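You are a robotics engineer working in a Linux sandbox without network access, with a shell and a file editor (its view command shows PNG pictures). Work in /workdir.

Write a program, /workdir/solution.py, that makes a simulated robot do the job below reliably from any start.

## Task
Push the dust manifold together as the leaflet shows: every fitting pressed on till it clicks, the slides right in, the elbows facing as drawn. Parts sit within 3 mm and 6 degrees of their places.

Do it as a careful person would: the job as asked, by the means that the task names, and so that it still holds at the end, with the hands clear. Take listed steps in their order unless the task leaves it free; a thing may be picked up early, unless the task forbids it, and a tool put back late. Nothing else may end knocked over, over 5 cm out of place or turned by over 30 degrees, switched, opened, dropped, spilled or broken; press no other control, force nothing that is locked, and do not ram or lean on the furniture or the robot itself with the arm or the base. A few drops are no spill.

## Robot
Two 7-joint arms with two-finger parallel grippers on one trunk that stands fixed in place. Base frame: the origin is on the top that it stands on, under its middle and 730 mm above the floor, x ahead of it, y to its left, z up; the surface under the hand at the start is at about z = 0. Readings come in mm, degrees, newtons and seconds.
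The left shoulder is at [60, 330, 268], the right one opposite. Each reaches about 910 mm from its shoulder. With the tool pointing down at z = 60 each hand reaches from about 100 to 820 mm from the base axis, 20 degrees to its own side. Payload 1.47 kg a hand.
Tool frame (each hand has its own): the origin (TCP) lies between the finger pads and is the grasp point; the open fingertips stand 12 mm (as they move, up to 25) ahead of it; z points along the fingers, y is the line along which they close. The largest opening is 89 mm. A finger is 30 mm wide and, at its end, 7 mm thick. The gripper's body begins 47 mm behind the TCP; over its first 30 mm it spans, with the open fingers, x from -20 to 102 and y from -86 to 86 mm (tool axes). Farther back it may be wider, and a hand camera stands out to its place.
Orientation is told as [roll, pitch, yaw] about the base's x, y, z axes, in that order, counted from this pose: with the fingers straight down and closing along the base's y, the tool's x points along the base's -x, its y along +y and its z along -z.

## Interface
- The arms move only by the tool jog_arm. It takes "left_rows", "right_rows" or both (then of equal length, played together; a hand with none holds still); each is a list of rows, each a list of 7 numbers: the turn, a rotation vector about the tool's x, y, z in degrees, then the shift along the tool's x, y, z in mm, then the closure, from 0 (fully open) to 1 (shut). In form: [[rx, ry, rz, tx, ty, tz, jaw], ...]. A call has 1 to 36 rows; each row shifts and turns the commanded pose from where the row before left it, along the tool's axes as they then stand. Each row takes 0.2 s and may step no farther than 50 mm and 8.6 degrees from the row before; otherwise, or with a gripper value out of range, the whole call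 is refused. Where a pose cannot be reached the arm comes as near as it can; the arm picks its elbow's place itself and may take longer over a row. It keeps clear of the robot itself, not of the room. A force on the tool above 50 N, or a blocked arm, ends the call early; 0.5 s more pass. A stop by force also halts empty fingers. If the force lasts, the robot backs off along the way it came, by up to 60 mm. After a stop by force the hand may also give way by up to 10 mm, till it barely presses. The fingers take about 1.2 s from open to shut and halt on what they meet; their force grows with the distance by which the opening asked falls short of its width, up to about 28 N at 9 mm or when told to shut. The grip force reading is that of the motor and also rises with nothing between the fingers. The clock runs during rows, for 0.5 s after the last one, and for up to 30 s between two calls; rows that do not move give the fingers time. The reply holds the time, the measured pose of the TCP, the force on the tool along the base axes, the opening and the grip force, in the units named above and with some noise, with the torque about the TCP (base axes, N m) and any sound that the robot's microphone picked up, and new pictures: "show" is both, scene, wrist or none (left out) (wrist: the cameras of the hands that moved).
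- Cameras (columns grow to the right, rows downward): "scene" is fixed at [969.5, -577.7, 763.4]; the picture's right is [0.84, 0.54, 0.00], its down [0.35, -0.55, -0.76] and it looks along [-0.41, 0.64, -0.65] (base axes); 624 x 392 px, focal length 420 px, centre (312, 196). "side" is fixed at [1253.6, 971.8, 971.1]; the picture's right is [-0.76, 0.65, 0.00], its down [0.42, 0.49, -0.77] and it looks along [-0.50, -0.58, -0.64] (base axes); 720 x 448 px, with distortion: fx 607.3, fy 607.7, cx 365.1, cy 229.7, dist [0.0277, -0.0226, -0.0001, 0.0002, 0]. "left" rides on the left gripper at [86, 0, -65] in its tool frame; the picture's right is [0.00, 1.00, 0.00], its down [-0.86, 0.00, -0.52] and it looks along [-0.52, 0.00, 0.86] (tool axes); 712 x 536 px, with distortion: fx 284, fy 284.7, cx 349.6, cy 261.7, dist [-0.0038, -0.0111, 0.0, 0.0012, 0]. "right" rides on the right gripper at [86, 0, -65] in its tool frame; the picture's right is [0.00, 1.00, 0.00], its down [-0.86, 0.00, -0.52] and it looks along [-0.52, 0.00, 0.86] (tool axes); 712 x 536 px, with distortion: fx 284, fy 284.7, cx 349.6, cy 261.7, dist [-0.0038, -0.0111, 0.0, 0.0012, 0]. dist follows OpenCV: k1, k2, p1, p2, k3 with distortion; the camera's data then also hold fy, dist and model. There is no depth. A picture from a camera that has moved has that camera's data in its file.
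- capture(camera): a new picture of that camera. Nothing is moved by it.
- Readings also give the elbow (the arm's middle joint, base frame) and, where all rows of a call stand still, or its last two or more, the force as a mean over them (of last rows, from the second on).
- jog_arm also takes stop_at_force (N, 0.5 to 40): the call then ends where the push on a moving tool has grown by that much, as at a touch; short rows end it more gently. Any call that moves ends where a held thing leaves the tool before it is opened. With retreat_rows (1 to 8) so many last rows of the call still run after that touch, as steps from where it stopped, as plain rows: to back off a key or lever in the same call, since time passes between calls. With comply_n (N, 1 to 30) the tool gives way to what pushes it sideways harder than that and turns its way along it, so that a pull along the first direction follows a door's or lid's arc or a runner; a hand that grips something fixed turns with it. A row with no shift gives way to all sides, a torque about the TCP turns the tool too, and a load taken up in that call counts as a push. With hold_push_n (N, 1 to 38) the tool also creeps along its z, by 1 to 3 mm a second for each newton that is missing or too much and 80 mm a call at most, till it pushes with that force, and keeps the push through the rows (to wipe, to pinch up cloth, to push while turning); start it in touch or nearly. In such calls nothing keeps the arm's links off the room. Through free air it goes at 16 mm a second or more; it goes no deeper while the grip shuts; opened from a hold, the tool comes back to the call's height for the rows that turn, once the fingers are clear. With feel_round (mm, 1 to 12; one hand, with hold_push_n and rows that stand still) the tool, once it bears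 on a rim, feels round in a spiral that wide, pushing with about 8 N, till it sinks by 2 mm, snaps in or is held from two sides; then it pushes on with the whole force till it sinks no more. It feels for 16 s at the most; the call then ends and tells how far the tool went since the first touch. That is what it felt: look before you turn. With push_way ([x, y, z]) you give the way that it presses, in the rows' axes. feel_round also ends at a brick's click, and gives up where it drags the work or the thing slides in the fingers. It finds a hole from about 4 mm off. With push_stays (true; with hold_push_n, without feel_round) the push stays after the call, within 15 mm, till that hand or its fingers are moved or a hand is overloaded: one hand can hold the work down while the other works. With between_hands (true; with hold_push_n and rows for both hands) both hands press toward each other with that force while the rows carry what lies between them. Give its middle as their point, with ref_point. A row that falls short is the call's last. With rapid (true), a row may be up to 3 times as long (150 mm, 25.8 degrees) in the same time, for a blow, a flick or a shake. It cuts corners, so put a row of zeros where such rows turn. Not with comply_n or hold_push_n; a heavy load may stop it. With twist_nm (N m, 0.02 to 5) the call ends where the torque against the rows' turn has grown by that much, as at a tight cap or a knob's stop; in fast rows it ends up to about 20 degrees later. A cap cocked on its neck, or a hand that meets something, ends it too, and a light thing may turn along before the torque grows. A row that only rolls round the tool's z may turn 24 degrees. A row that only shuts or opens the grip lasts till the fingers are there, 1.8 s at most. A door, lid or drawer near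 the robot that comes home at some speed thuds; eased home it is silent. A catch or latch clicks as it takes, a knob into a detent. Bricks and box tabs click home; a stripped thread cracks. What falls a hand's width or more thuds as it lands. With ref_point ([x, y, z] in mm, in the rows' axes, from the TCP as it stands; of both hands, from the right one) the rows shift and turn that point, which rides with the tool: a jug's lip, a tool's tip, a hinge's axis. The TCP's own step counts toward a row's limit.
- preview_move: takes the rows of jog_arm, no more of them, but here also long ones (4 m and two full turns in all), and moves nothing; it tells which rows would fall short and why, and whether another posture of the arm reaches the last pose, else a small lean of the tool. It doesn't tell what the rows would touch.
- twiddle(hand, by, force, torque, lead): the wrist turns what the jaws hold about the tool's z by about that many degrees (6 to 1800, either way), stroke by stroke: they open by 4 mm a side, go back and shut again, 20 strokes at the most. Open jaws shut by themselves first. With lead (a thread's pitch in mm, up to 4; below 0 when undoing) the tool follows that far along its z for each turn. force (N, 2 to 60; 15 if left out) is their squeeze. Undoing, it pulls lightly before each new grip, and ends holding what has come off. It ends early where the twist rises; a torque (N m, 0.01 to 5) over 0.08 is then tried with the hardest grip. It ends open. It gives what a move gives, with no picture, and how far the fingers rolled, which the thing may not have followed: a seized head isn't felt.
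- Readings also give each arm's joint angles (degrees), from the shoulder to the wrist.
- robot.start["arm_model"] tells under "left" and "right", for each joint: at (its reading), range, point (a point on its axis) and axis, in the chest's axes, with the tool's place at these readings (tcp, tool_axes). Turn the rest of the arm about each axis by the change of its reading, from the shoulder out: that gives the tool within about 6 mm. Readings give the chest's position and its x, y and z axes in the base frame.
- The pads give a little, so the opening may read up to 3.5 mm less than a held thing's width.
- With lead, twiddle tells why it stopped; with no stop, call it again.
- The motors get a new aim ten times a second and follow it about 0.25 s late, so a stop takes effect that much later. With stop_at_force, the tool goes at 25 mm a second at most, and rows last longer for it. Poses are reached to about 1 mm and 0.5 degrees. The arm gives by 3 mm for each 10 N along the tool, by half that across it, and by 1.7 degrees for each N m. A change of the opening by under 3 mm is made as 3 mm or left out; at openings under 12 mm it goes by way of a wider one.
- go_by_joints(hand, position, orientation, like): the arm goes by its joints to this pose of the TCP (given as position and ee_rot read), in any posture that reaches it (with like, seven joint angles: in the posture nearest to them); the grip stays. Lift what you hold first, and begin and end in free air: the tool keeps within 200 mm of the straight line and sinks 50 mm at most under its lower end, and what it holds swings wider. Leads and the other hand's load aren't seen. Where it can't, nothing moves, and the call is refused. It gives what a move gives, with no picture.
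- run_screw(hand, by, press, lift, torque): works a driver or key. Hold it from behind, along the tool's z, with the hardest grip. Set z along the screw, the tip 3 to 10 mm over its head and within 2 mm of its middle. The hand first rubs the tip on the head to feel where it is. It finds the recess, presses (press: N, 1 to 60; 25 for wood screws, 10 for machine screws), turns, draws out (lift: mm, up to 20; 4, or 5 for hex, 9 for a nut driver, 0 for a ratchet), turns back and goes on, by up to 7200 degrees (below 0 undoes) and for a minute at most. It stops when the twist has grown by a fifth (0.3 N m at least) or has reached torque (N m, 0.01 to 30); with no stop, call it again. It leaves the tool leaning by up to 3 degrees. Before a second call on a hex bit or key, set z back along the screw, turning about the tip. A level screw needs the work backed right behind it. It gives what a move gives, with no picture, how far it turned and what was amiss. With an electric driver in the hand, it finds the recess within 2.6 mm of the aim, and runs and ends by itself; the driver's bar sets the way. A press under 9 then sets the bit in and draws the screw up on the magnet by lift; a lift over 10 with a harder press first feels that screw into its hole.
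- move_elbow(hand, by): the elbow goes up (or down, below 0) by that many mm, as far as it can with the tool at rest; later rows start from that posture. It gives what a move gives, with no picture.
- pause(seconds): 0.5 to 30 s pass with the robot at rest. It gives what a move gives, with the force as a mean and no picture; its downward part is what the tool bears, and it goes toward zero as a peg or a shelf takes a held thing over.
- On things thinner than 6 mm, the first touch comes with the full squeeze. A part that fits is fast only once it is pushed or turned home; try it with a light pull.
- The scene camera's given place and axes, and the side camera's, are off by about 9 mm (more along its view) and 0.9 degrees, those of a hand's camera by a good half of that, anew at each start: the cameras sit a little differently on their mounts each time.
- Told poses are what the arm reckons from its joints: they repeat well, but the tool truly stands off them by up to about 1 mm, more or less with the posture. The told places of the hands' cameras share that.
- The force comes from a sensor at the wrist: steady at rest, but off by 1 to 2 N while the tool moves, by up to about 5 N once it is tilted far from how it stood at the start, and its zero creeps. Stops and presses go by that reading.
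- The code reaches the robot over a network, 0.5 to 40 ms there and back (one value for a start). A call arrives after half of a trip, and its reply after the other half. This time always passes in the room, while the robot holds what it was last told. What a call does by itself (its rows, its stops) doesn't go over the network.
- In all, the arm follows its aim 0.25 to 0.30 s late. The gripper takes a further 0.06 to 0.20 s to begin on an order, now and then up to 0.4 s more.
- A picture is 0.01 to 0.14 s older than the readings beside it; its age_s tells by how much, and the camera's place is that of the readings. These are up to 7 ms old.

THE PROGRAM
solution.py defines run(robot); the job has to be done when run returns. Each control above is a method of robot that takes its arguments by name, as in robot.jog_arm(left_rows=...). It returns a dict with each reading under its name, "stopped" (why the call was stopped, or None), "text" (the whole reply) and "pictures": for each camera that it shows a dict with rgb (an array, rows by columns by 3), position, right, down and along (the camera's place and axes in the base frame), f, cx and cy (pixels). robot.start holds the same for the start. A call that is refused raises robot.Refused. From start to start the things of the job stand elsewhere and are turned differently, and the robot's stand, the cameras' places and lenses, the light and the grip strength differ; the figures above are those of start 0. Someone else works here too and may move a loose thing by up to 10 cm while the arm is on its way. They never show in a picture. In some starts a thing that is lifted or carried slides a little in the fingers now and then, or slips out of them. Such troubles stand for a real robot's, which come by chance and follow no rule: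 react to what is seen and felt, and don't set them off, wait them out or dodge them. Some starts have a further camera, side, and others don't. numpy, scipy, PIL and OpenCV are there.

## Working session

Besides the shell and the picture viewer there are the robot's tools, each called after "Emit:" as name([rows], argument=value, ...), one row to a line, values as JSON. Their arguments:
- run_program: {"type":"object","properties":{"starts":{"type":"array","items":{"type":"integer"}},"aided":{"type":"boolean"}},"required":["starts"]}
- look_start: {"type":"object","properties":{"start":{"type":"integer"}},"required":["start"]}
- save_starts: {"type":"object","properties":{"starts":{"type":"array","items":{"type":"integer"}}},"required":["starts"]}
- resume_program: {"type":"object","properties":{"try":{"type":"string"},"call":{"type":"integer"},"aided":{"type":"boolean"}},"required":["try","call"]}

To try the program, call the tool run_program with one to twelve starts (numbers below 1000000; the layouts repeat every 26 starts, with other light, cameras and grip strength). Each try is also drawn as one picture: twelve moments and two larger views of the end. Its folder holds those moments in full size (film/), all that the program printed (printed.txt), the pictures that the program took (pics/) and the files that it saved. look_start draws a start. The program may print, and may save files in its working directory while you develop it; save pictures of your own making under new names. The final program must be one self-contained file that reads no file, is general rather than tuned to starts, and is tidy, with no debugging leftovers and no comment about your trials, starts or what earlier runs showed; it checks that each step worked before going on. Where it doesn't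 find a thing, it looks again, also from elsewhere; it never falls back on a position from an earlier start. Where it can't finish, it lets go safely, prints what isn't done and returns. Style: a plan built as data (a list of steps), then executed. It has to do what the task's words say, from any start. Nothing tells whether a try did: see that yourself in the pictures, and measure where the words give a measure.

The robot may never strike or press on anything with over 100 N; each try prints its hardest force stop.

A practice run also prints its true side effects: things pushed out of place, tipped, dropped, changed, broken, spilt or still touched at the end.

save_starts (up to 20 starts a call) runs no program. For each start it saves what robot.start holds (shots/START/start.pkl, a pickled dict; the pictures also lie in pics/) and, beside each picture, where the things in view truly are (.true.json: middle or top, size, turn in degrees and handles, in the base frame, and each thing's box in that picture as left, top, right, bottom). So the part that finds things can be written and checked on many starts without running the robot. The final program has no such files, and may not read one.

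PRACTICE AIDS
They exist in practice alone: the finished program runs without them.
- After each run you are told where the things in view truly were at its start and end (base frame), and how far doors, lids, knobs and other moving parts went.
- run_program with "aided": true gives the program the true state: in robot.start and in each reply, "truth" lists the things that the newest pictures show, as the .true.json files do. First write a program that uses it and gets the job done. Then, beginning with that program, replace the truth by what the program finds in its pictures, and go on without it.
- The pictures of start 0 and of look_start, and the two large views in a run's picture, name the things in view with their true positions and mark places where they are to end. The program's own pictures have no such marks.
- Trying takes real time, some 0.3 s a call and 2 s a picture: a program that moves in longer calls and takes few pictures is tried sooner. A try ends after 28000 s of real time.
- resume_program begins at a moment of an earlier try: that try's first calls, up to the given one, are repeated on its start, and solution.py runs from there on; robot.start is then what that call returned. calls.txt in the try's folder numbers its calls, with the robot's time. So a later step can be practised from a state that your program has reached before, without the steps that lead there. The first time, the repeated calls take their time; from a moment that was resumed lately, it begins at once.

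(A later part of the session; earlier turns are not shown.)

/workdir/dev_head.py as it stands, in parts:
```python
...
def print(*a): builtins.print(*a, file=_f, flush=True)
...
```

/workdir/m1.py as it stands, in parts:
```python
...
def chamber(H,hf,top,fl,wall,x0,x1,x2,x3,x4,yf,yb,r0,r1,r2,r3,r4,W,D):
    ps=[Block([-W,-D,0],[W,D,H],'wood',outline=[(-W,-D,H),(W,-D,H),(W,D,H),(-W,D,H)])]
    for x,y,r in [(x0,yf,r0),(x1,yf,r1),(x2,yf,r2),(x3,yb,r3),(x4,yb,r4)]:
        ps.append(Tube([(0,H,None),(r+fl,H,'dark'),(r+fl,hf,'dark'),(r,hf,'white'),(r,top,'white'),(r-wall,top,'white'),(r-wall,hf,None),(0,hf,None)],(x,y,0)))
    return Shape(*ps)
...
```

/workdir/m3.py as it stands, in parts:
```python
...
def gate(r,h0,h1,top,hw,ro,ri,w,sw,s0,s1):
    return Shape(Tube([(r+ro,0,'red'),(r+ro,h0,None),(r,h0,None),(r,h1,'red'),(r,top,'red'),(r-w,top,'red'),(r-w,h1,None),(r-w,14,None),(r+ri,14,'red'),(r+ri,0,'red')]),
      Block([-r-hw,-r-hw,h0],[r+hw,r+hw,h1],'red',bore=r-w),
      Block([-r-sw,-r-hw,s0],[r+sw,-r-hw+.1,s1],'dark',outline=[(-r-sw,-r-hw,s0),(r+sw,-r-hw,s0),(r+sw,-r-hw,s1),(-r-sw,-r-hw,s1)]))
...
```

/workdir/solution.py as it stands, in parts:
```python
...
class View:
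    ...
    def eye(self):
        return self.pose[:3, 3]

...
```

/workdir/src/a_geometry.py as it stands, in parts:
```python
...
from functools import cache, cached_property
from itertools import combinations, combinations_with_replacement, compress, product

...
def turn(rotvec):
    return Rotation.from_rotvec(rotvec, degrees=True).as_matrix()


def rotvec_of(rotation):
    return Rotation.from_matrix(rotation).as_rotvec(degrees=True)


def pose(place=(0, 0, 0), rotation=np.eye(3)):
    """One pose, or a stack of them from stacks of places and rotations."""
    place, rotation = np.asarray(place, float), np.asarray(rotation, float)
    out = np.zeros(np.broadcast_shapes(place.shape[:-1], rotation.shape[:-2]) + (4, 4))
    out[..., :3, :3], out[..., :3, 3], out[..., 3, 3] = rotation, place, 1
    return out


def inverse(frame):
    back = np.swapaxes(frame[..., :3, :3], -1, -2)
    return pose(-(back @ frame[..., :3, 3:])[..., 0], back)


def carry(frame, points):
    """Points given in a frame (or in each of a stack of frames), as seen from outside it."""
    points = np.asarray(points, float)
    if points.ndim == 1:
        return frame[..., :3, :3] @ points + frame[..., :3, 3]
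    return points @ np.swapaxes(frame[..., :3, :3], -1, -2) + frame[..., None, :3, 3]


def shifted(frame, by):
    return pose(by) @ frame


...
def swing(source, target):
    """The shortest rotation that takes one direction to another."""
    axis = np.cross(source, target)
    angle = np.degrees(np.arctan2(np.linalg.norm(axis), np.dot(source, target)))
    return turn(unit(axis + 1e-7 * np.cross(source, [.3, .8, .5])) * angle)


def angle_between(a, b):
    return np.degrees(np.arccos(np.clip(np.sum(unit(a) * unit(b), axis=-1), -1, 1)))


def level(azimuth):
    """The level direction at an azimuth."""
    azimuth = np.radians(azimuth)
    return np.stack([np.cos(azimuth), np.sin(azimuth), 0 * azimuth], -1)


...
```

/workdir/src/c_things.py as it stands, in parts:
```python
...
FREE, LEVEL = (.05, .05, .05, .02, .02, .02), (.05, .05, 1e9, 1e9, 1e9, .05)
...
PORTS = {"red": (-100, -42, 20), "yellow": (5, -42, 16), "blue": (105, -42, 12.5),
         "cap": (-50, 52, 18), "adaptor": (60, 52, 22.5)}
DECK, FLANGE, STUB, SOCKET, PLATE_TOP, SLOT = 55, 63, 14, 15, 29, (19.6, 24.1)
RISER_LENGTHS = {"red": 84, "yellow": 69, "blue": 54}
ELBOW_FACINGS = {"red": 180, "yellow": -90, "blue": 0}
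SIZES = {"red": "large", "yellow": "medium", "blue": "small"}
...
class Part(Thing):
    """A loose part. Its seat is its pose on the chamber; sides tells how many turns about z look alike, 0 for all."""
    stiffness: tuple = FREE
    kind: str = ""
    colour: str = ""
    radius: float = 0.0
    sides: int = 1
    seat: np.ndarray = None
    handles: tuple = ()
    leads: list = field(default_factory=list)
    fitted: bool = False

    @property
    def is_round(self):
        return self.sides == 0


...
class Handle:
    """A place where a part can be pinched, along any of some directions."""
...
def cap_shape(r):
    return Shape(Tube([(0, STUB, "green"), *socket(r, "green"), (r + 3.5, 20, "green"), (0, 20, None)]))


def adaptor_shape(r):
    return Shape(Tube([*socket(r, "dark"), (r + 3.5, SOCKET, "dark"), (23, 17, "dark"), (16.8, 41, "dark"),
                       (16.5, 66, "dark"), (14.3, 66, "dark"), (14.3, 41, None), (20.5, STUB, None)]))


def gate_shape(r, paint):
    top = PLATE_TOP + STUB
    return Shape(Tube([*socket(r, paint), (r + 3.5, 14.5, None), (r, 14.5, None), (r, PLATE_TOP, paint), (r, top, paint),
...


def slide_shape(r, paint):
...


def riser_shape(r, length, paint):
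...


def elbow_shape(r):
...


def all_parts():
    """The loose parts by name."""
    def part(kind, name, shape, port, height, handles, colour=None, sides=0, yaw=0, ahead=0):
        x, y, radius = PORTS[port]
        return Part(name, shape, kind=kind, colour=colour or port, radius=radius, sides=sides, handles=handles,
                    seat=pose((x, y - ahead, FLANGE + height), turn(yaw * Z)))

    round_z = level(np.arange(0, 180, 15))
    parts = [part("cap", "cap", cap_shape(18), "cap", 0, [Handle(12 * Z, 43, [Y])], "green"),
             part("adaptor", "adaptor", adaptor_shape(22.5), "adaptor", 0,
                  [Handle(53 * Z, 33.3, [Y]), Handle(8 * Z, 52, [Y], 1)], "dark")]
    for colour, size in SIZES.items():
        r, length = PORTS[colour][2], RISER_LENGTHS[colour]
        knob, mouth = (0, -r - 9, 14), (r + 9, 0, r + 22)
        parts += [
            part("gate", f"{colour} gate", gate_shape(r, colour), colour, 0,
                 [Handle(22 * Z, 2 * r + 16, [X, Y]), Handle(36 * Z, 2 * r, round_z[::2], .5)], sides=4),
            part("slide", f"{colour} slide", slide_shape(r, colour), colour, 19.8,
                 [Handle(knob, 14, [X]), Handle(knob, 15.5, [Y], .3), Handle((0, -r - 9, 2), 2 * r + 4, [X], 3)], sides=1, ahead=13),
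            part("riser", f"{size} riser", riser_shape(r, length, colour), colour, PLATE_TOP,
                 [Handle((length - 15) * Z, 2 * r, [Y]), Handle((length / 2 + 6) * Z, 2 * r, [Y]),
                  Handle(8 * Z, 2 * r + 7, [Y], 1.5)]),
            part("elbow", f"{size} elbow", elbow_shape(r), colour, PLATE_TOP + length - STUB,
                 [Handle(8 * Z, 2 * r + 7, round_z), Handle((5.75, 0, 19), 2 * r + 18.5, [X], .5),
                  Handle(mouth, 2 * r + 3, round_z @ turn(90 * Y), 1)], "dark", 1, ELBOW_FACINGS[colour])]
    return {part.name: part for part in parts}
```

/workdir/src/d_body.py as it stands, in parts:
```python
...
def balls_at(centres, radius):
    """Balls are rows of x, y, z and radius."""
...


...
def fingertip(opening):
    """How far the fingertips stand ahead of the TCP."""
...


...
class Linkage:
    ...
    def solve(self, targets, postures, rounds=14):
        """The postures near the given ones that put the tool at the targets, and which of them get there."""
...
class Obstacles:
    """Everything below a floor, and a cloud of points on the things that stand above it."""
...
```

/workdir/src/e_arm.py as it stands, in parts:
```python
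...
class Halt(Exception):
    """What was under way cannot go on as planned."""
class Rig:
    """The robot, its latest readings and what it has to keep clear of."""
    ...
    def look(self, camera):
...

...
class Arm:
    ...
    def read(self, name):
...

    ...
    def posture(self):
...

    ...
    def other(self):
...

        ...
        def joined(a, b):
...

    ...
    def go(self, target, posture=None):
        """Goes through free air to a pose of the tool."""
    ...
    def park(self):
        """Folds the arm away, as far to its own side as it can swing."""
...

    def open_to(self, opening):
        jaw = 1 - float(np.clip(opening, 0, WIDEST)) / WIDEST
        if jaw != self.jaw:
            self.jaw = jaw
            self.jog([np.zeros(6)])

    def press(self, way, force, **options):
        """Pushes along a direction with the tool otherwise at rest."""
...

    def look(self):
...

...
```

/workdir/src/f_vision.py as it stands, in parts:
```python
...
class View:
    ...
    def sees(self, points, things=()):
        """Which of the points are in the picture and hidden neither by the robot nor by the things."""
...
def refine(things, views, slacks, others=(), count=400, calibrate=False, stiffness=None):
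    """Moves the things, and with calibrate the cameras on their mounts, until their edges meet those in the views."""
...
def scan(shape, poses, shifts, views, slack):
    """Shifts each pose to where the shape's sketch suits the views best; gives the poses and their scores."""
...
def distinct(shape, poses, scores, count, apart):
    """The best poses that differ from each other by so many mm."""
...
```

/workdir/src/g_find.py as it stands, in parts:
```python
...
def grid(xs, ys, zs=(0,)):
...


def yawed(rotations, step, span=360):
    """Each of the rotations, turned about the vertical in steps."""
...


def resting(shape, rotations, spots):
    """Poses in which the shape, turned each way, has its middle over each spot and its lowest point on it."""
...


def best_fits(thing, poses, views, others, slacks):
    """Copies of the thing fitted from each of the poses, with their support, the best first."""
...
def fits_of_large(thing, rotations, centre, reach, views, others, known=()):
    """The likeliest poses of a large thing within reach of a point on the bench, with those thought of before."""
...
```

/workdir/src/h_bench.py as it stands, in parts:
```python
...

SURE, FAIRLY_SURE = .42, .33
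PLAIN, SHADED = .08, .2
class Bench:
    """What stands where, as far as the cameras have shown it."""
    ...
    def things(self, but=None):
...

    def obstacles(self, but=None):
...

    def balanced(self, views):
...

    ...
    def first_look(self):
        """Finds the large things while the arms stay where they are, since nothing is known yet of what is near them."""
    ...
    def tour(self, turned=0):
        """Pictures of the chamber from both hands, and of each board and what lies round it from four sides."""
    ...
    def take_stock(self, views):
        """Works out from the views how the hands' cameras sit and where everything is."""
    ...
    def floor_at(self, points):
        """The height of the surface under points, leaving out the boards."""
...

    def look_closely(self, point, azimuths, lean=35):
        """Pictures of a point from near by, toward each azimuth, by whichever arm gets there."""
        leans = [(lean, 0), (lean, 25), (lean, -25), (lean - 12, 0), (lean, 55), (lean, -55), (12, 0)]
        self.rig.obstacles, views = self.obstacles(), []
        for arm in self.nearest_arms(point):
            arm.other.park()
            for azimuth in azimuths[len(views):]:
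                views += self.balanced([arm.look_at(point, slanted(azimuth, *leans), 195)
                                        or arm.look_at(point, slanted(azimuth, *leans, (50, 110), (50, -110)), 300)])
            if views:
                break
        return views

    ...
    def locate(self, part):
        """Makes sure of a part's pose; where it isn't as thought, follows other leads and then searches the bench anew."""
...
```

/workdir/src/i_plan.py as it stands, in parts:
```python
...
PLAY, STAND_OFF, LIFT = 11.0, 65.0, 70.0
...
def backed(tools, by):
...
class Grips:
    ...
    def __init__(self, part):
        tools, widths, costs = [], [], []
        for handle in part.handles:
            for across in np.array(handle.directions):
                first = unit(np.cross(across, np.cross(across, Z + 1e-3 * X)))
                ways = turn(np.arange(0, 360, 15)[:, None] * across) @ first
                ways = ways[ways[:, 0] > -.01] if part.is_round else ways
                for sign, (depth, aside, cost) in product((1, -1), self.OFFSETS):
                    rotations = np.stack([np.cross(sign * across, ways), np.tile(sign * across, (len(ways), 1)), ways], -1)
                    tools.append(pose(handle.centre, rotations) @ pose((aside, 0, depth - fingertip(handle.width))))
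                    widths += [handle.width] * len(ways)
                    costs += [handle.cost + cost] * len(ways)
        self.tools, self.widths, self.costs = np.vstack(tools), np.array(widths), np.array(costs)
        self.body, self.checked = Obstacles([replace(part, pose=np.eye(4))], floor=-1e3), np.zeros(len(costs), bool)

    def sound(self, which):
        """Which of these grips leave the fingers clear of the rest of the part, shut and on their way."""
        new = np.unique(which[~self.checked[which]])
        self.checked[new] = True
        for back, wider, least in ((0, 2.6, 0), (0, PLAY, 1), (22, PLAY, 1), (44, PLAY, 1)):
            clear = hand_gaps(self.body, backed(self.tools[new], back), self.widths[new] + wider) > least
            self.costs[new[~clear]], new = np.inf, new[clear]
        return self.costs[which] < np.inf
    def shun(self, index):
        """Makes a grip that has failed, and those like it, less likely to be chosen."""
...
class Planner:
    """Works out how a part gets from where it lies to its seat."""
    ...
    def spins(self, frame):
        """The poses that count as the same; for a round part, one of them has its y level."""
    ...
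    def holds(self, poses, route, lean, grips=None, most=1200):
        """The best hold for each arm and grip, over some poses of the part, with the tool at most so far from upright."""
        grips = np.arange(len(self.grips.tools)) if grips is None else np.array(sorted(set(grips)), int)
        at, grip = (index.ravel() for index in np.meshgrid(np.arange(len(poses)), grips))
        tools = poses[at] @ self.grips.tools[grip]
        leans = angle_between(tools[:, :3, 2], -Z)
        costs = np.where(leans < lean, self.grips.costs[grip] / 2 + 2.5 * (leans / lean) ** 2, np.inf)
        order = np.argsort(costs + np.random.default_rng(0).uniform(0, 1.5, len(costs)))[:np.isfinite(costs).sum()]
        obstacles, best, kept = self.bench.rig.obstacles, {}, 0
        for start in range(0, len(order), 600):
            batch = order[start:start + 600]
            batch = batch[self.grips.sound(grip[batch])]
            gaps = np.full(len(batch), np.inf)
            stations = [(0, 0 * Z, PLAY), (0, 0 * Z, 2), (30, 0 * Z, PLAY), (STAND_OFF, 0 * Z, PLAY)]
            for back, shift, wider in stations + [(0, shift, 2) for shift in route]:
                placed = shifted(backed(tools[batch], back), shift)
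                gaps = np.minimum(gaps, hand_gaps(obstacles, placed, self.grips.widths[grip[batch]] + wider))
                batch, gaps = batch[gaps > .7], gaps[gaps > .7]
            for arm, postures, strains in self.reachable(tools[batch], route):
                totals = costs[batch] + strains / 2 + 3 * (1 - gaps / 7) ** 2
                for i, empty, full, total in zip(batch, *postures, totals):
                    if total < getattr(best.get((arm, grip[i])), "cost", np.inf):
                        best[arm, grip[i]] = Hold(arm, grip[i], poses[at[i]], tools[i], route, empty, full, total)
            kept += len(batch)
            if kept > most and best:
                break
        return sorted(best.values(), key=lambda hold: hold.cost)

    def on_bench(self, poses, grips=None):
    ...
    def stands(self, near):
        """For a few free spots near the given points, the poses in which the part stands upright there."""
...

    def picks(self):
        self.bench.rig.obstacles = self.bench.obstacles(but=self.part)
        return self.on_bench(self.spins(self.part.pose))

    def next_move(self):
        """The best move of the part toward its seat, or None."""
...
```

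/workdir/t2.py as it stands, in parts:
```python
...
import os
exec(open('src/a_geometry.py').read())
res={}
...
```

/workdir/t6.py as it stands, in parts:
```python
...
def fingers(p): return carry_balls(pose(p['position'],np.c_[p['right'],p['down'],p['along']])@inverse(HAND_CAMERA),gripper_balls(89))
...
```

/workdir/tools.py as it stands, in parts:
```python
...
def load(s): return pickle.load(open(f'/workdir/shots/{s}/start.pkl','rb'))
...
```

```bash
cd /workdir; ls; ls runs; cat dev.py | head -60
```

```text
Ml.pkl
Mr.pkl
all.txt
base.py
dev.py
dev_head.py
devfit.py
e1.py
e2.py
e3.py
e4.py
e5.py
e6.py
e7.py
m1.py
m2.py
m3.py
o0
o1
pics
runs
shots
solution.py
src
start0
t1.py
t10.py
t11.py
t12.py
t13.py
t2.py
t3.py
t4.py
t5.py
t6.py
t7.py
t8.py
t9.py
tools.py
v
world
003_start15
004_start15
005_start15
006_start21
007_start21
008_start21
010_start24
010_start9
011_start12
011_start17
011_start24
011_start9
012_start11
012_start22
012_start23
012_start25
012_start7
012_start9
013_start113
013_start121
013_start127
013_start128
from tools import *
import time, glob, os
for _f in sorted(glob.glob('/workdir/src/*.py')): exec(compile(open(_f).read(),_f,'exec'))
np.set_printoptions(precision=2,suppress=True,linewidth=200)
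def Cam(n='x'): return Camera(n)
def links_of(S): return {h:Linkage(S['arm_model'][h],pose(S['chest position'],np.transpose(S['chest axes']))) for h in('left','right')}
def robot_balls(K,r):
    out=[mast_balls()]
    for h,k in K.items():
        T,B=k.balls(np.array(r[h+'_joint angles'])); T=pose(r[h+'_position'],Rotation.from_euler('xyz',r[h+'_ee_rot'],True).as_matrix()@TOOL_DOWN)
        out+=[k.column,B,carry_balls(T,gripper_balls(np.clip(r[h+'_opening'],0,89)))]
    return np.vstack(out)
def overlay(things,v,at=None,half=None,size=500,gamma=.8,others=(),r=1):
    if at is None: c0=v.size/2; k=size/v.size[0]; sz=(size,int(size*.753))
    else: c0=v.project(at); k=size/(2*half*v.scale_at(at)); sz=(size,size)
    o=np.array(sz)/2
    im=cv2.warpAffine(v.picture['rgb'],np.array([[k,0,o[0]-k*c0[0]],[0,k,o[1]-k*c0[1]]]),sz,flags=cv2.INTER_CUBIC)
    im=(255*(im/255.)**gamma).astype(np.uint8)
    for t in things:
        if t.pose is None: continue
        P=carry(t.pose,t.shape.edges(carry(inverse(t.pose),v.eye),3000)[0]); P=P[v.sees(P,[x for x in others if x is not t])]
        for u in (v.project(P)-c0)*k+o: cv2.circle(im,tuple(np.round(u).astype(int).tolist()),r,(0,255,0),-1)
    return im
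def loadrun(d):
    S,LOG,T=pickle.load(open(f'/workdir/runs/{d}/log.pkl','rb')); K=links_of(S); C={n:Cam(n) for n in('left','right','scene','side')}
    V=[]
    for e in LOG:
        v=View(e['pic'],C[e['side']],robot_balls(K,e['reading'])); v.tag=e['tag']; v.reading=e['reading']; V.append(v)
    return S,V,T,C
class FakeRig: pass
def bench_of(d):
    S,V,T,C=loadrun(d); b=Bench(FakeRig()); R=[v for v in V if v.tag=='round']
    b.find_large_things(R[:-1],R[-1])
    return b,S,[v for v in V if v.camera.name!='scene'],T,C
def tname(p):
    return {'cap':'green blanking cap','adaptor':'vacuum hose adaptor','gate':p.colour+' blast gate','slide':p.colour+' gate slide','riser':p.name+' pipe','elbow':p.name.replace('elbow','pipe elbow')}[p.kind]
```

```bash
cd /workdir && cat e4.py | head -90; echo ------; cat e5.py | head -80
```

```text
def run(robot):
    b=B(robot); h='left'
    K={h:Kin(robot.start['arm_model'][h],np.array([0,0,268.])) for h in('left','right')}; cmd={}
    def st(tag):
        r=b.last; extra=[l for l in r['text'].split('\n') if not l.startswith(('left_','right_','chest','t:','left joints','right joints'))]
        print(tag,r['t'],r[h+'_position'],r[h+'_ee_rot'],'F',r[h+'_wrist_force'],'w',r[h+'_opening'],r['stopped'] or '',*extra)
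    def goR(p,R):
        q0=np.array(b.last[h+'_joint angles']); seeds=np.tile(q0,(3,1)); seeds[:,6]=[-120,0,120]; seeds[:,2]=0; seeds[:,4]=0
        q,e=K[h].ik(np.array(p,float),R,seeds); q=q[np.argmin(e)]
        b.last=robot.go_by_joints(hand=h,position=[float(x) for x in p],orientation=rpy_of(R).tolist(),like=q.tolist()); cmd[h]=np.array(p,float)
    def go(p,yaw): goR(p,rot_of([0,0,yaw]))
    def grip(w):
        b.jaw[h]=1-w/89; b.jog(h,[[0,0,0,0,0,0,b.jaw[h]]])
    def rel(d,n=1,**k):
        p,R=b.pose(h); b.jog(h,[[0,0,0,*(R.T@np.array(d)/n),b.jaw[h]]]*n,**k); cmd[h]=cmd[h]+d
    def mv(p,tag=None):
        rel(np.array(p)-cmd[h],6)
        e=np.array(p)-b.pose(h)[0]
        if tag or np.linalg.norm(e)>1.5: print('err',tag,e.round(1))
        if np.linalg.norm(e)>1.5: cmd[h]=b.pose(h)[0]
    def push(tag,n=5,**k):
        rel([0,0,0],n,**k); st(tag); cmd[h]=b.pose(h)[0]
    def tru(n):
        r=b.snap(h,n); print('   ',[(t['centre'],t['yaw'],t['tilt']) for t in r['truth'] if t['name'] in(n,'dust manifold chamber')])
    C=rv([0,0,92.39]); c=np.array([503.7,277.15,0]); port=lambda x,y,z: c+C@[x,y,z]
    b.move('right',[400,-400,330],rot_of([0,0,0]))
    go([445,35,150],-90); grip(56); mv([445,35,9+5+23],'a'); grip(0); mv([445,35,150]); tru('green blanking cap')
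    go(port(-50,52,150),-90); mv(port(-50+3,52,63+28+18),'b'); push('cap feel',hold_push_n=20,feel_round=4)
    grip(56); st('open'); mv(cmd[h]+[0,0,80],'up'); tru('green blanking cap')
    for name,p,r,px,off in (('yellow blast gate',[545,60],16,5,0),('red blast gate',[544.5,-24.3],20,-100,2.5)):
        go([*p,150],-180); grip(2*r+14); mv([*p,9+30+24],'a'); grip(0); mv([*p,170]); tru(name)
        go(port(px,-42,190),-177.6); mv(port(px+off,-42,63+54+18),'b')
        if off: push('feel',hold_push_n=30,feel_round=4)
        else:
            for f in (8,15,20,25,30,35): push('push %d'%f,n=10,hold_push_n=f,comply_n=2)
        grip(2*r+14); mv(cmd[h]+[0,0,80],'up'); tru(name)
    k=np.array([658.8,79.5,0])+rv([0,0,32.6])@[0,-37+6,0]; yaw=32.6-90-180
    go(k+[0,0,150],yaw); grip(30); mv(k+[0,0,9+7+25],'a'); grip(0); mv(k+[0,0,170]); tru('red gate slide')
    go(port(-100,-42-28-68-5,170),-177.6); mv(port(-100,-42-28-68-5,63+19.8+32),'b'); tru('red gate slide')
    rel(C@[0,62,0],12,stop_at_force=4); st('slide'); tru('red gate slide'); cmd[h]=b.pose(h)[0]
    grip(30); mv(cmd[h]+[0,0,80],'up')
    go(port(-100,-42-12,190),-87.6); grip(89); mv(port(-100,-42-12,63+18+14),'c'); st('pre')
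    for w in (82,79,76,73,70,60): grip(w); st('pinch %d %s'%(w,b.last[h+'_finger_force']))
    grip(89); mv(cmd[h]+[0,0,100],'up'); tru('red gate slide')
    go([450,350,400],-90)
    h='right'; goR([500,-100,300],rot_of([0,0,0])); 
    for w,yaw in ((89,-90),(40,-90),(40,0),(40,-180),(89,0)):
        h='right'; go([500,-100,300],yaw); grip(w)
        h='left'; p,R=b.look(h,[500,-100,420],[0,-1,0],300,[-1,0,0]); 
        p,R=b.look(h,[500,-100,340],[0,-1,-.0],330,[1,0,0]); goR(p,R); b.snap(h,'gripper')
    b.dump()
------
LOG=[]
class View:
    def __init__(s,pic,arm):
        LOG.append(dict(pic=pic,side=arm.side,tag=TAG[0],reading={k:v for k,v in arm.rig.reading.items() if k not in('pictures','arm_model','truth')}))
TAG=['high']
def run(robot):
    t0=time.time(); rig=Rig(robot); L,R=rig.arms
    g=np.array(list(product(np.arange(-200,1100,20.),np.arange(-1100,1100,20.),[270.])))
    g=g[np.hypot(g[:,0]-60,abs(g[:,1])-330)>170]; rig.obstacles=Obstacles(g)
    for a in rig.arms:
        up=335-a.tool[2,3]
        if up>0: a.move(shifted(a.aim,up*Z),30)
    R.park()
    for arm,spots in ((L,[(330,640,0),(590,560,180),(600,300,90),(560,60,180),(270,200,-30)]),(R,[(270,-170,30),(560,-30,-90),(600,-270,180),(480,-540,90),(260,-400,0)])):
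        for x,y,yaw in spots:
            Rm=turn(yaw*Z)@TOOL_DOWN
            arm.go(pose([x,y,330],Rm)); arm.look()
        arm.park()
    print('real',time.time()-t0)
    # how near may the hands come
    L.open_to(35); R.open_to(35)
    TL=pose([450,60,400],turn([-60,0,0])@TOOL_DOWN); TR=pose([450,-60,400],turn([60,0,0])@turn(90*Z)@TOOL_DOWN)
    L.go(TL); R.go(TR)
    for i in range(12):
        st=R.move(shifted(R.aim,8*Y),stop_at_force=5)
        print('gap',gap_between(carry_balls(L.tool,gripper_balls(L.opening)),carry_balls(R.tool,gripper_balls(R.opening))))
        if st: break
    pickle.dump((robot.start,LOG),open('log.pkl','wb'))
```

View /workdir/start0/pics/000_scene.png

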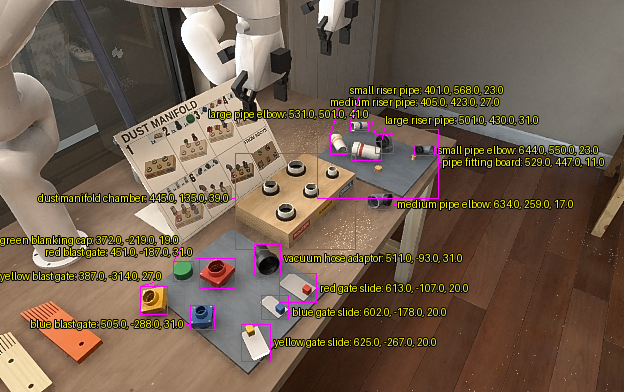

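```bash
cd /workdir && python - <<'EOF'
import re
def sub(path, old, new, count=1):
    s=open(path).read(); assert old in s, (path, old); open(path,'w').write(s.replace(old,new,count))

sub('src/a_geometry.py','compress, product','compress, groupby, product')
# parts: where the fingertips can press them home
sub('src/c_things.py','''    """A loose part. Its seat is its pose on the chamber; sides tells how many turns about z look alike, 0 for all."""''',
'''    """A loose part. Its seat is its pose on the chamber; sides tells how many turns about z look alike, 0 for all.

    Its crown is where the fingertips can bear on it from above, and leads are other poses that it may have.
    """''')
sub('src/c_things.py','''    handles: tuple = ()
''','''    handles: tuple = ()
    crown: "Handle" = None
''')
s=open('src/c_things.py').read()
i=s.index('def all_parts():')
s=s[:i]+'''def all_parts():
    """The loose parts by name."""
    def part(kind, name, shape, port, height, handles, crown, colour=None, sides=0, yaw=0, ahead=0):
        x, y, radius = PORTS[port]
        return Part(name, shape, kind=kind, colour=colour or port, radius=radius, sides=sides, handles=handles, crown=crown,
                    seat=pose((x, y - ahead, FLANGE + height), turn(yaw * Z)))

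    round_z = level(np.arange(0, 180, 15))
    parts = [part("cap", "cap", cap_shape(18), "cap", 0, [Handle(12 * Z, 43, [Y])], Handle(20 * Z, 14, [Y]), "green"),
             part("adaptor", "adaptor", adaptor_shape(22.5), "adaptor", 0,
                  [Handle(53 * Z, 33.3, [Y]), Handle(8 * Z, 52, [Y], 1)], Handle(66 * Z, 22, [Y]), "dark")]
    for colour, size in SIZES.items():
        r, length = PORTS[colour][2], RISER_LENGTHS[colour]
        knob, mouth, bend_top = (0, -r - 9, 14), (r + 9, 0, r + 22), (-3, 0, 19 + np.sqrt((r + 4) * (3 * r + 2)))
        parts += [
            part("gate", f"{colour} gate", gate_shape(r, colour), colour, 0,
                 [Handle(22 * Z, 2 * r + 16, [X, Y]), Handle(36 * Z, 2 * r, round_z[::2], .5)],
                 Handle((PLATE_TOP + STUB) * Z, 2 * r - 10, round_z), sides=4),
            part("slide", f"{colour} slide", slide_shape(r, colour), colour, 19.8,
                 [Handle(knob, 14, [X]), Handle(knob, 15.5, [Y], .3), Handle((0, -r - 9, 2), 2 * r + 4, [X], 3)],
                 Handle((0, 2, 1), 2 * r + 48, [Y]), sides=1, ahead=13),
            part("riser", f"{size} riser", riser_shape(r, length, colour), colour, PLATE_TOP,
                 [Handle((length - 15) * Z, 2 * r, [Y]), Handle((length / 2 + 6) * Z, 2 * r, [Y]),
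                  Handle(8 * Z, 2 * r + 7, [Y], 1.5)], Handle(length * Z, 2 * r - 10, [Y])),
            part("elbow", f"{size} elbow", elbow_shape(r), colour, PLATE_TOP + length - STUB,
                 [Handle(8 * Z, 2 * r + 7, round_z), Handle((5.75, 0, 19), 2 * r + 18.5, [X], .5),
                  Handle(mouth, 2 * r + 3, round_z @ turn(90 * Y), 1)], Handle(bend_top, 0, [X]), "dark", 1, ELBOW_FACINGS[colour])]
    return {part.name: part for part in parts}
'''
open('src/c_things.py','w').write(s)

sub('src/i_plan.py','''        self.body, self.checked = Obstacles([replace(part, pose=np.eye(4))], floor=-1e3), np.zeros(len(costs), bool)
''','''        self.body, self.checked = Obstacles([replace(part, pose=np.eye(4))], floor=-1e3), np.zeros(len(costs), bool)
        self.regular = range(len(costs))

    def add(self, tool, width):
        """Takes in a further pose of the tool, which is used only where it is asked for by the index given back."""
        self.tools, self.widths = np.vstack([self.tools, tool[None]]), np.append(self.widths, width)
        self.costs, self.checked = np.append(self.costs, 0), np.append(self.checked, True)
        return len(self.costs) - 1
''')
sub('src/i_plan.py','''grips = np.arange(len(self.grips.tools)) if grips is None else np.array(sorted(set(grips)), int)''',
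'''grips = np.array(sorted(set(self.grips.regular if grips is None else grips)), int)''')
sub('src/i_plan.py','''    def picks(self):''','''    def presses(self):
        """The holds in which the fingertips bear on the seated part from straight above."""
        crown = self.part.crown
        rotations = [np.transpose([np.cross(across, -Z), across, -Z]) for way in np.array(crown.directions) for across in (way, -way)]
        grips = [self.grips.add(backed(pose(crown.centre, rotation), fingertip(crown.width)), crown.width) for rotation in rotations]
        return self.holds(self.spins(self.bench.chamber.pose @ self.part.seat), [STAND_OFF * Z], 10, grips)

    def picks(self):''')

sub('src/e_arm.py','''    def open_to(self, opening):''','''    def settle(self, target):
        """Goes to a pose of the tool and takes out what the arm's sag and friction leave over."""
        for _ in range(3):
            self.move(target @ inverse(self.tool) @ self.aim, step=8)
            if np.linalg.norm(self.tool[:3, 3] - target[:3, 3]) < .4:
                break

    def feel_along(self, shift, force, step=1.5):
        """Shifts the tool slowly until it meets so much force; tells whether it did."""
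        return bool(self.move(shifted(self.aim, shift), step=step, stop_at_force=force))

    def open_to(self, opening):''')

sub('src/h_bench.py','''    def look_closely(''','''    def follow_chamber(self, views, others):
        """Corrects the chamber's pose, also where it has been moved; tells whether the views bear it out."""
        sureness, fit = best_fits(self.chamber, [self.chamber.pose], views, others, (5, 4, 3, 2, 1.4, 1))[0]
        if sureness < FAIRLY_SURE:
            fit = fits_of_large(self.chamber, yawed([np.eye(3)], 6), self.chamber.middle, 160, views, others)[0][1]
            sureness, fit = best_fits(fit, [fit.pose], views, others, (3, 2, 1.4, 1))[0]
        if sureness > FAIRLY_SURE:
            self.chamber.pose = fit.pose
        return sureness > FAIRLY_SURE

    def look_closely(''')
EOF
cat > src/j_job.py <<'EOF'


# ---------------------------------------------------------------- handling a part

def difference(part, a, b):
    """By how many mm and degrees two poses of a part differ."""
    change = inverse(a) @ b
    angle = angle_between(change[:3, 2], Z) if part.is_round else np.linalg.norm(rotvec_of(change[:3, :3]))
    return np.linalg.norm(carry(change, part.shape.middle) - part.shape.middle), angle


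class Fitter:
    """Takes one part to its seat. While a hand holds it, its grasp is its pose in that tool's frame."""

    def __init__(self, bench, part):
        self.bench, self.rig, self.part = bench, bench.rig, part
        self.planner = Planner(bench, part)
        self.grips, self.holder, self.grasp, self.width = self.planner.grips, None, None, None

    @property
    def held(self):
        return replace(self.part, pose=self.holder.tool @ self.grasp)

    def picture(self, arm):
        return self.bench.balanced([arm.look()])

    def sighting(self, arm, expected, stiffness):
        """The part's pose as the hand that is about to take it sees it."""
        views, others = self.picture(arm), self.bench.things(but=self.part)
        if views[0].sees(carry(expected, self.part.shape.hull), others).mean() < .35:
            return expected
        sureness, fit = best_fits(replace(self.part, stiffness=stiffness), [expected], views, others, CLOSING_IN)[0]
        shift, angle = difference(self.part, expected, fit.pose)
        if sureness < DOUBTFUL or shift > 5 or angle > 8:
            raise Halt(f"the {self.part.name} is not where it was")
        return fit.pose

    def take(self, hold, stiffness):
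        """Closes a hand on the part, coming up to it gently."""
        arm, width = hold.arm, self.grips.widths[hold.grip]
        arm.open_to(width + PLAY)
        arm.go(backed(hold.tool, STAND_OFF), hold.empty_posture)
        seen = self.sighting(arm, hold.at, stiffness)
        tool = seen @ self.grips.tools[hold.grip]
        arm.settle(backed(tool, STAND_OFF))
        arm.feel_along(STAND_OFF * tool[:3, 2], 6, step=3)
        if np.linalg.norm(arm.tool[:3, 3] - tool[:3, 3]) < 3.5:
            arm.open_to(0)
        if not -4.5 < arm.opening - width < 2:
            self.grips.shun(hold.grip)
            self.withdraw(arm, width)
            raise Halt(f"the {self.part.name} could not be gripped")
        self.holder, self.grasp, self.width = arm, inverse(arm.tool) @ seen, width

    def withdraw(self, arm, width):
        arm.load = np.zeros((0, 4))
        arm.open_to(width + PLAY)
        arm.move(backed(arm.aim, STAND_OFF), step=5, stop_at_force=8)

    def release(self):
        arm, self.part.pose, self.holder = self.holder, self.held.pose, None
        self.withdraw(arm, self.width)

    def notice_loss(self):
        """Where the fingers have shut on nothing, the part is looked for under them from now on."""
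        if self.holder and self.holder.opening < min(self.width - 8, 10):
            under = self.held.middle * (X + Y)
            self.part.pose = resting(self.part.shape, self.held.pose[None, :3, :3], (under + self.bench.floor_at(under) * Z)[None])[0]
            self.holder.load, self.holder = np.zeros((0, 4)), None
            return True
        return False

    def check_grasp(self):
        """Sees how the part sits in the fingers now; gives the picture."""
        if self.notice_loss():
            raise Halt(f"the {self.part.name} slipped out of the fingers")
        arm, views, others = self.holder, self.picture(self.holder), self.bench.things(but=self.part)
        sureness, fit = best_fits(self.part, [self.held.pose], views, others, CLOSING_IN)[0]
        if sureness < SURE:
            slips = twist_stack = pose(rotation=turn(np.arange(-40, 41, 5)[:, None] * Y))
            steps = np.arange(-14, 15, 2)
            poses, scores = scan(self.part.shape, arm.tool @ slips @ self.grasp, grid(steps, [0], steps) @ arm.tool[:3, :3].T, views, 2)
            poses = [fit.pose, *poses[distinct(self.part.shape, poses, scores, 6, 3)]]
            sureness, fit = best_fits(self.part, poses, views, others, CLOSING_IN)[0]
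        if sureness > DOUBTFUL:
            self.grasp = inverse(arm.tool) @ fit.pose
        arm.load = balls_at(14 * np.unique(np.round(carry(self.grasp, self.part.shape.cloud) / 14), axis=0), 11)
        return views

    def pick_up(self, hold):
        hold.arm.other.park()
        self.rig.obstacles = self.bench.obstacles()
        self.take(hold, LEVEL)
        self.part.pose, self.rig.obstacles = None, self.bench.obstacles(but=self.part)
        hold.arm.move(shifted(hold.arm.aim, LIFT * Z), step=7)
        self.check_grasp()

    def carry_to(self, at, near):
        """Takes the part through free air to a pose, with the arm near a given posture."""
        arm, tool = self.holder, at @ inverse(self.grasp)
        (posture,), (reached,) = arm.linkage.solve(tool[None], near[None])
        arm.go(tool, posture if reached else None)

    def hand_over(self, given, taken):
        self.carry_to(given.at, given.full_posture)
        self.check_grasp()
        giver, width, correction = self.holder, self.width, self.held.pose @ inverse(given.at)
        if difference(self.part, self.held.pose, given.at)[0] > 5:
            raise Halt(f"the {self.part.name} has slid in the fingers")
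        self.take(replace(taken, at=correction @ taken.at), FREE)
        self.withdraw(giver, width)
        self.check_grasp()
        giver.park()

    def as_held(self, find_holds):
        """The best hold of the arm that has the part, with the grip as it truly is; None if there is none."""
        holds = find_holds([self.grips.add(inverse(self.grasp), self.width)])
        return next((hold for hold in holds if hold.arm is self.holder), None)

    def set_down(self, hold):
        self.carry_to(shifted(hold.at, LIFT * Z), hold.full_posture)
        self.check_grasp()
        self.holder.move(shifted(hold.at, 8 * Z) @ inverse(self.grasp), step=3, stop_at_force=5)
        self.holder.feel_along(-12 * Z, 3, step=1)
        self.release()

    def seen_seat(self, views, part):
        """The seat as one picture shows it, so that the errors of the hand and its camera cancel out."""
        others = [self.bench.leaflet, part]
        if not self.bench.follow_chamber(views, others):
            raise Halt("the chamber cannot be made out")
        manifold = replace(self.bench.chamber, stiffness=FREE)
        refine([manifold], views, (1.4, 1, .7, .5), others, count=900)
        seat = manifold.pose @ part.seat
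        return pose(seat[:3, 3], swing(part.pose[:3, 2], seat[:3, 2]) @ part.pose[:3, :3]) if part.is_round else seat

    def line_up(self, offset):
        """Brings the part to its seat but for an offset in the chamber's axes; gives the seat."""
        for _ in range(3):
            seat = self.seen_seat(self.check_grasp(), self.held)
            goal = shifted(seat, self.bench.chamber.pose[:3, :3] @ offset)
            shift, angle = difference(self.part, self.held.pose, goal)
            if np.linalg.norm((goal - self.held.pose)[:2, 3]) > 15 or angle > 12:
                raise Halt(f"the {self.part.name} or its seat has moved")
            self.holder.settle(goal @ inverse(self.grasp))
            if shift < 3 and angle < 3:
                break
        return seat

    def press_on(self):
        """Sets the held part on its stub and pushes it down until it clicks or starts to slide in the fingers."""
        arm = self.holder
        for _ in range(3):
            seat = self.line_up((STUB + 10) * Z)
            start, down = arm.aim, -seat[:3, 2]
            arm.feel_along((STUB + 9) * down, 5)
            if self.held.pose[2, 3] - seat[2, 3] > STUB / 2:
                arm.press(down, 12, feel_round=4)
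            if self.held.pose[2, 3] - seat[2, 3] < STUB / 2:
                if not self.rig.clicks:
                    arm.feel_along((self.held.pose[2, 3] - seat[2, 3] + 9) * down, 26, step=1)
                arm.move(arm.tool)
                return
            arm.move(start, step=5)
        raise Halt(f"the {self.part.name} does not go on to its stub")

    def slide_in(self):
        """Feeds the held slide into its slot and pushes it to its stop, too lightly to move the chamber."""
        arm, travel = self.holder, 2 * self.part.radius + 17
        for error in (0 * Z, .8 * Z, -.8 * Z, 1.2 * X, -1.2 * X, 1.8 * Z, -1.8 * Z):
            seat = self.line_up(error - travel * Y)
            start, inward = arm.aim, seat[:3, 1]
            arm.feel_along(18 * inward, 3, step=.8)
            if (seat - self.held.pose)[:3, 3] @ inward < travel - 14:
                arm.move(shifted(arm.aim, (travel - 24) * inward), step=2, stop_at_force=4)
                arm.feel_along(((seat - self.held.pose)[:3, 3] @ inward + 2) * inward, 3, step=.6)
                arm.move(arm.tool)
                if (seat - self.held.pose)[:3, 3] @ inward < 8:
                    return
                arm.move(shifted(arm.aim, (start - arm.aim)[:3, 3] @ inward * inward), step=3)
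            arm.move(start, step=3)
        raise Halt(f"the {self.part.name} does not go into its slot")

    def seat(self, planned):
        hold = self.as_held(self.planner.on_seat)
        if hold is None and difference(self.part, self.grasp, inverse(self.grips.tools[planned.grip]))[0] > 3:
            raise Halt(f"the {self.part.name} has slid in the fingers")
        hold = hold or planned
        self.carry_to(shifted(hold.at, hold.route[-1]), hold.full_posture)
        seat = self.seen_seat(self.check_grasp(), self.held)
        sliding = self.part.kind == "slide"
        start = shifted(seat, hold.route[1] if sliding else (STUB + 10) * Z)
        if np.linalg.norm((start - self.held.pose)[:2, 3]) > 15:
            raise Halt(f"the {self.part.name} or its seat has moved")
        self.holder.move(start @ inverse(self.grasp), step=4, stop_at_force=5)
        self.rig.clicks = 0
        self.slide_in() if sliding else self.press_on()
        arm, tool = self.holder, seat @ inverse(self.grasp)
        arm.open_to(self.width + PLAY)
        arm.move(shifted(arm.aim, max(tool[2, 3] - arm.tool[2, 3], 0) * Z))
        self.release()
        self.part.pose = self.bench.chamber.pose @ self.part.seat
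        return arm

    def press_home(self):
        """Bears on the part from above with the fingertips; a slide is squeezed against the back of its gate."""
        self.rig.obstacles = self.bench.obstacles(but=self.part)
        holds = self.planner.presses()
        if not holds:
            raise Halt(f"no hand can bear on the {self.part.name}")
        arm, self.rig.obstacles = holds[0].arm, self.bench.obstacles()
        arm.other.park()
        arm.open_to(self.part.crown.width)
        arm.go(backed(holds[0].tool, STAND_OFF), holds[0].empty_posture)
        tool = self.seen_seat(self.picture(arm), replace(self.part, pose=holds[0].at)) @ self.grips.tools[holds[0].grip]
        arm.settle(backed(tool, STAND_OFF))
        start = arm.aim
        arm.feel_along((8 - STAND_OFF) * Z, 5, step=3)
        if arm.tool[2, 3] - tool[2, 3] < 10:
            arm.feel_along(-8 * Z, 4, step=1)
            if self.part.kind == "slide":
                arm.open_to(2 * self.part.radius + 32)
                arm.open_to(self.part.crown.width)
            else:
                arm.feel_along(-14 * Z, 34, step=1)
        arm.move(start, step=5)
        return arm

    def offset_from_seat(self, arm):
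        """By how many mm and degrees the part is off its seat, as the hand's camera shows it."""
        views = self.picture(arm)
        seat = self.seen_seat(views, self.part)
        sureness, fit = best_fits(self.part, [seat], views, [self.bench.chamber], CLOSING_IN)[0]
        return difference(self.part, seat, fit.pose) if sureness > DOUBTFUL else (np.inf, np.inf)

    def is_home(self, arm):
        shift, angle = self.offset_from_seat(arm)
        return shift < 1.5 and angle < 4 if self.part.kind == "slide" else self.rig.clicks > 0

    def let_go(self):
        """Stands a part that is still in a hand on a free spot."""
        if self.notice_loss() or self.holder is None:
            return
        self.rig.obstacles = self.bench.obstacles(but=self.part)
        self.holder.other.park()
        for poses in self.planner.stands([self.holder.linkage.shoulder]):
            hold = self.as_held(lambda grips: self.planner.on_bench(poses, grips))
            if hold:
                return self.set_down(hold)

    def attempt(self):
        """One move of the part; tells whether it is home after it."""
        self.bench.locate(self.part)
        move = self.planner.next_move()
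        if move is None:
            raise Halt(f"the hands find no way to take the {self.part.name} to its seat")
        self.pick_up(move.holds[0])
        if len(move.holds) > 2:
            self.hand_over(*move.holds[1:3])
        if not move.seats:
            self.set_down(move.holds[-1])
            return False
        return self.is_home(self.seat(move.holds[-1])) or self.is_home(self.press_home())

    def fit(self):
        trouble = Halt(f"the {self.part.name} does not go home")
        for _ in range(5):
            try:
                if self.attempt():
                    self.part.fitted = True
                    self.bench.chamber.shape = self.bench.chamber.shape.joined(self.part.shape, self.part.seat)
                    return
            except Halt as halt:
                trouble = halt
                self.let_go()
        raise trouble


# ---------------------------------------------------------------- the plan

@dataclass
class Step:
    """What to do, in which of the leaflet's pictures, and which part has to be on before."""
    picture: int
    action: str
    part: str = ""
    after: str = ""


def make_plan():
    runs = [(colour, SIZES[colour]) for colour in ("blue", "yellow", "red")]
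    return [Step(1, "survey"), Step(2, "fit", "adaptor"), Step(2, "fit", "cap"),
            *(Step(3, "fit", f"{colour} gate") for colour, _ in runs),
            *(Step(4, "fit", f"{colour} slide", f"{colour} gate") for colour, _ in runs),
            *(Step(5, "fit", f"{size} riser", f"{colour} gate") for colour, size in runs),
            *(Step(6, "fit", f"{size} elbow", f"{size} riser") for _, size in runs),
            Step(7, "stand_clear")]


class Job:
    def __init__(self, robot):
        self.rig = Rig(robot)
        self.bench = Bench(self.rig)

    def survey(self, _):
        self.bench.take_stock(self.bench.first_look() + self.bench.tour())

    def fit(self, step):
        if step.after and not self.bench.parts[step.after].fitted:
            raise Halt(f"the {step.after} is not on")
        Fitter(self.bench, self.bench.parts[step.part]).fit()

    def stand_clear(self, _):
        self.rig.obstacles = self.bench.obstacles()
        for arm in self.rig.arms:
            arm.park()

    def trouble_with(self, step):
        try:
            getattr(self, step.action)(step)
        except Halt as halt:
            return str(halt)
        return None


def run(robot):
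    job, undone = Job(robot), []
    for _, steps in groupby(make_plan(), lambda step: step.picture):
        put_off = [step for step in steps if job.trouble_with(step)]
        undone += [(step, trouble) for step in put_off if (trouble := job.trouble_with(step))]
    for step, trouble in undone:
        print(f"Not done: {step.action} {step.part}: {trouble}")
    if not undone:
        print("The manifold is complete.")
EOF
sed -i 's/^SURE, FAIRLY_SURE = .42, .33/SURE, FAIRLY_SURE, DOUBTFUL = .42, .33, .27/' src/h_bench.py
sed -i 's/slips = twist_stack = /slips = /' src/j_job.py
cat t11.py; python - <<'EOF'
import pickle
S,LOG,T=pickle.load(open('/workdir/runs/013_start113/log.pkl','rb'))
for k in list(T)[:4]: print(T[k])
EOF
```

```text
from dev import *
import sys
for d in sys.argv[2:][int(sys.argv[1])::2]:
    t=time.time(); b,S,V,T,C=bench_of(d); V=[v for v in V if v.tag in('round','tour')]
    b.take_stock(b.balanced(V)); msg=[]; sup=[]
    for p in b.parts.values():
        tr=T[tname(p)]
        if p.pose is None: msg.append(p.name+' MISSING'); continue
        e=p.middle-tr['centre']; dt=angle_between(p.pose[:3,2],Z)-tr['tilt']; sc=support(p,views_of(p.middle,V,b.things(p),6),b.things(),.7); sup.append(round(sc*100))
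        if abs(e).max()>2 or abs(dt)>4: msg.append('%s %.2f %s dtilt %.0f'%(p.name,sc,e.round(1),dt))
    print(d,'%.0fs'%(time.time()-t),len(V),'mount',[round(np.linalg.norm(C[h].mount[:3,3])) for h in('left','right')],'pegs %.2f'%support(b.pegs[0],V,b.things(),1),*sup,'|',' ; '.join(msg),flush=True)
    pickle.dump(({x.name:x.pose for x in [b.chamber,b.leaflet,*b.pegs,*b.parts.values()]},[x.pose for x in b.boards],S),open('world/%d.pkl'%(int(d.split('start')[1])%26),'wb'))
{'name': 'dust manifold chamber', 'centre': [409.0, 51.0, 39.0], 'size': [300.0, 180.0, 77.0], 'yaw': 48.0, 'tilt': 0, 'foot_top_z': [0.0, 77.0]}
{'name': 'red gate slide', 'centre': [370.0, -241.0, 20.0], 'size': [44.0, 74.0, 22.0], 'yaw': -126.0, 'tilt': 0, 'foot_top_z': [9.0, 31.0]}
{'name': 'yellow gate slide', 'centre': [223.0, -367.0, 20.0], 'size': [36.0, 66.0, 22.0], 'yaw': 133.0, 'tilt': 0, 'foot_top_z': [9.0, 31.0]}
{'name': 'blue gate slide', 'centre': [291.0, -256.0, 20.0], 'size': [29.0, 59.0, 22.0], 'yaw': 46.0, 'tilt': 0, 'foot_top_z': [9.0, 31.0]}
```

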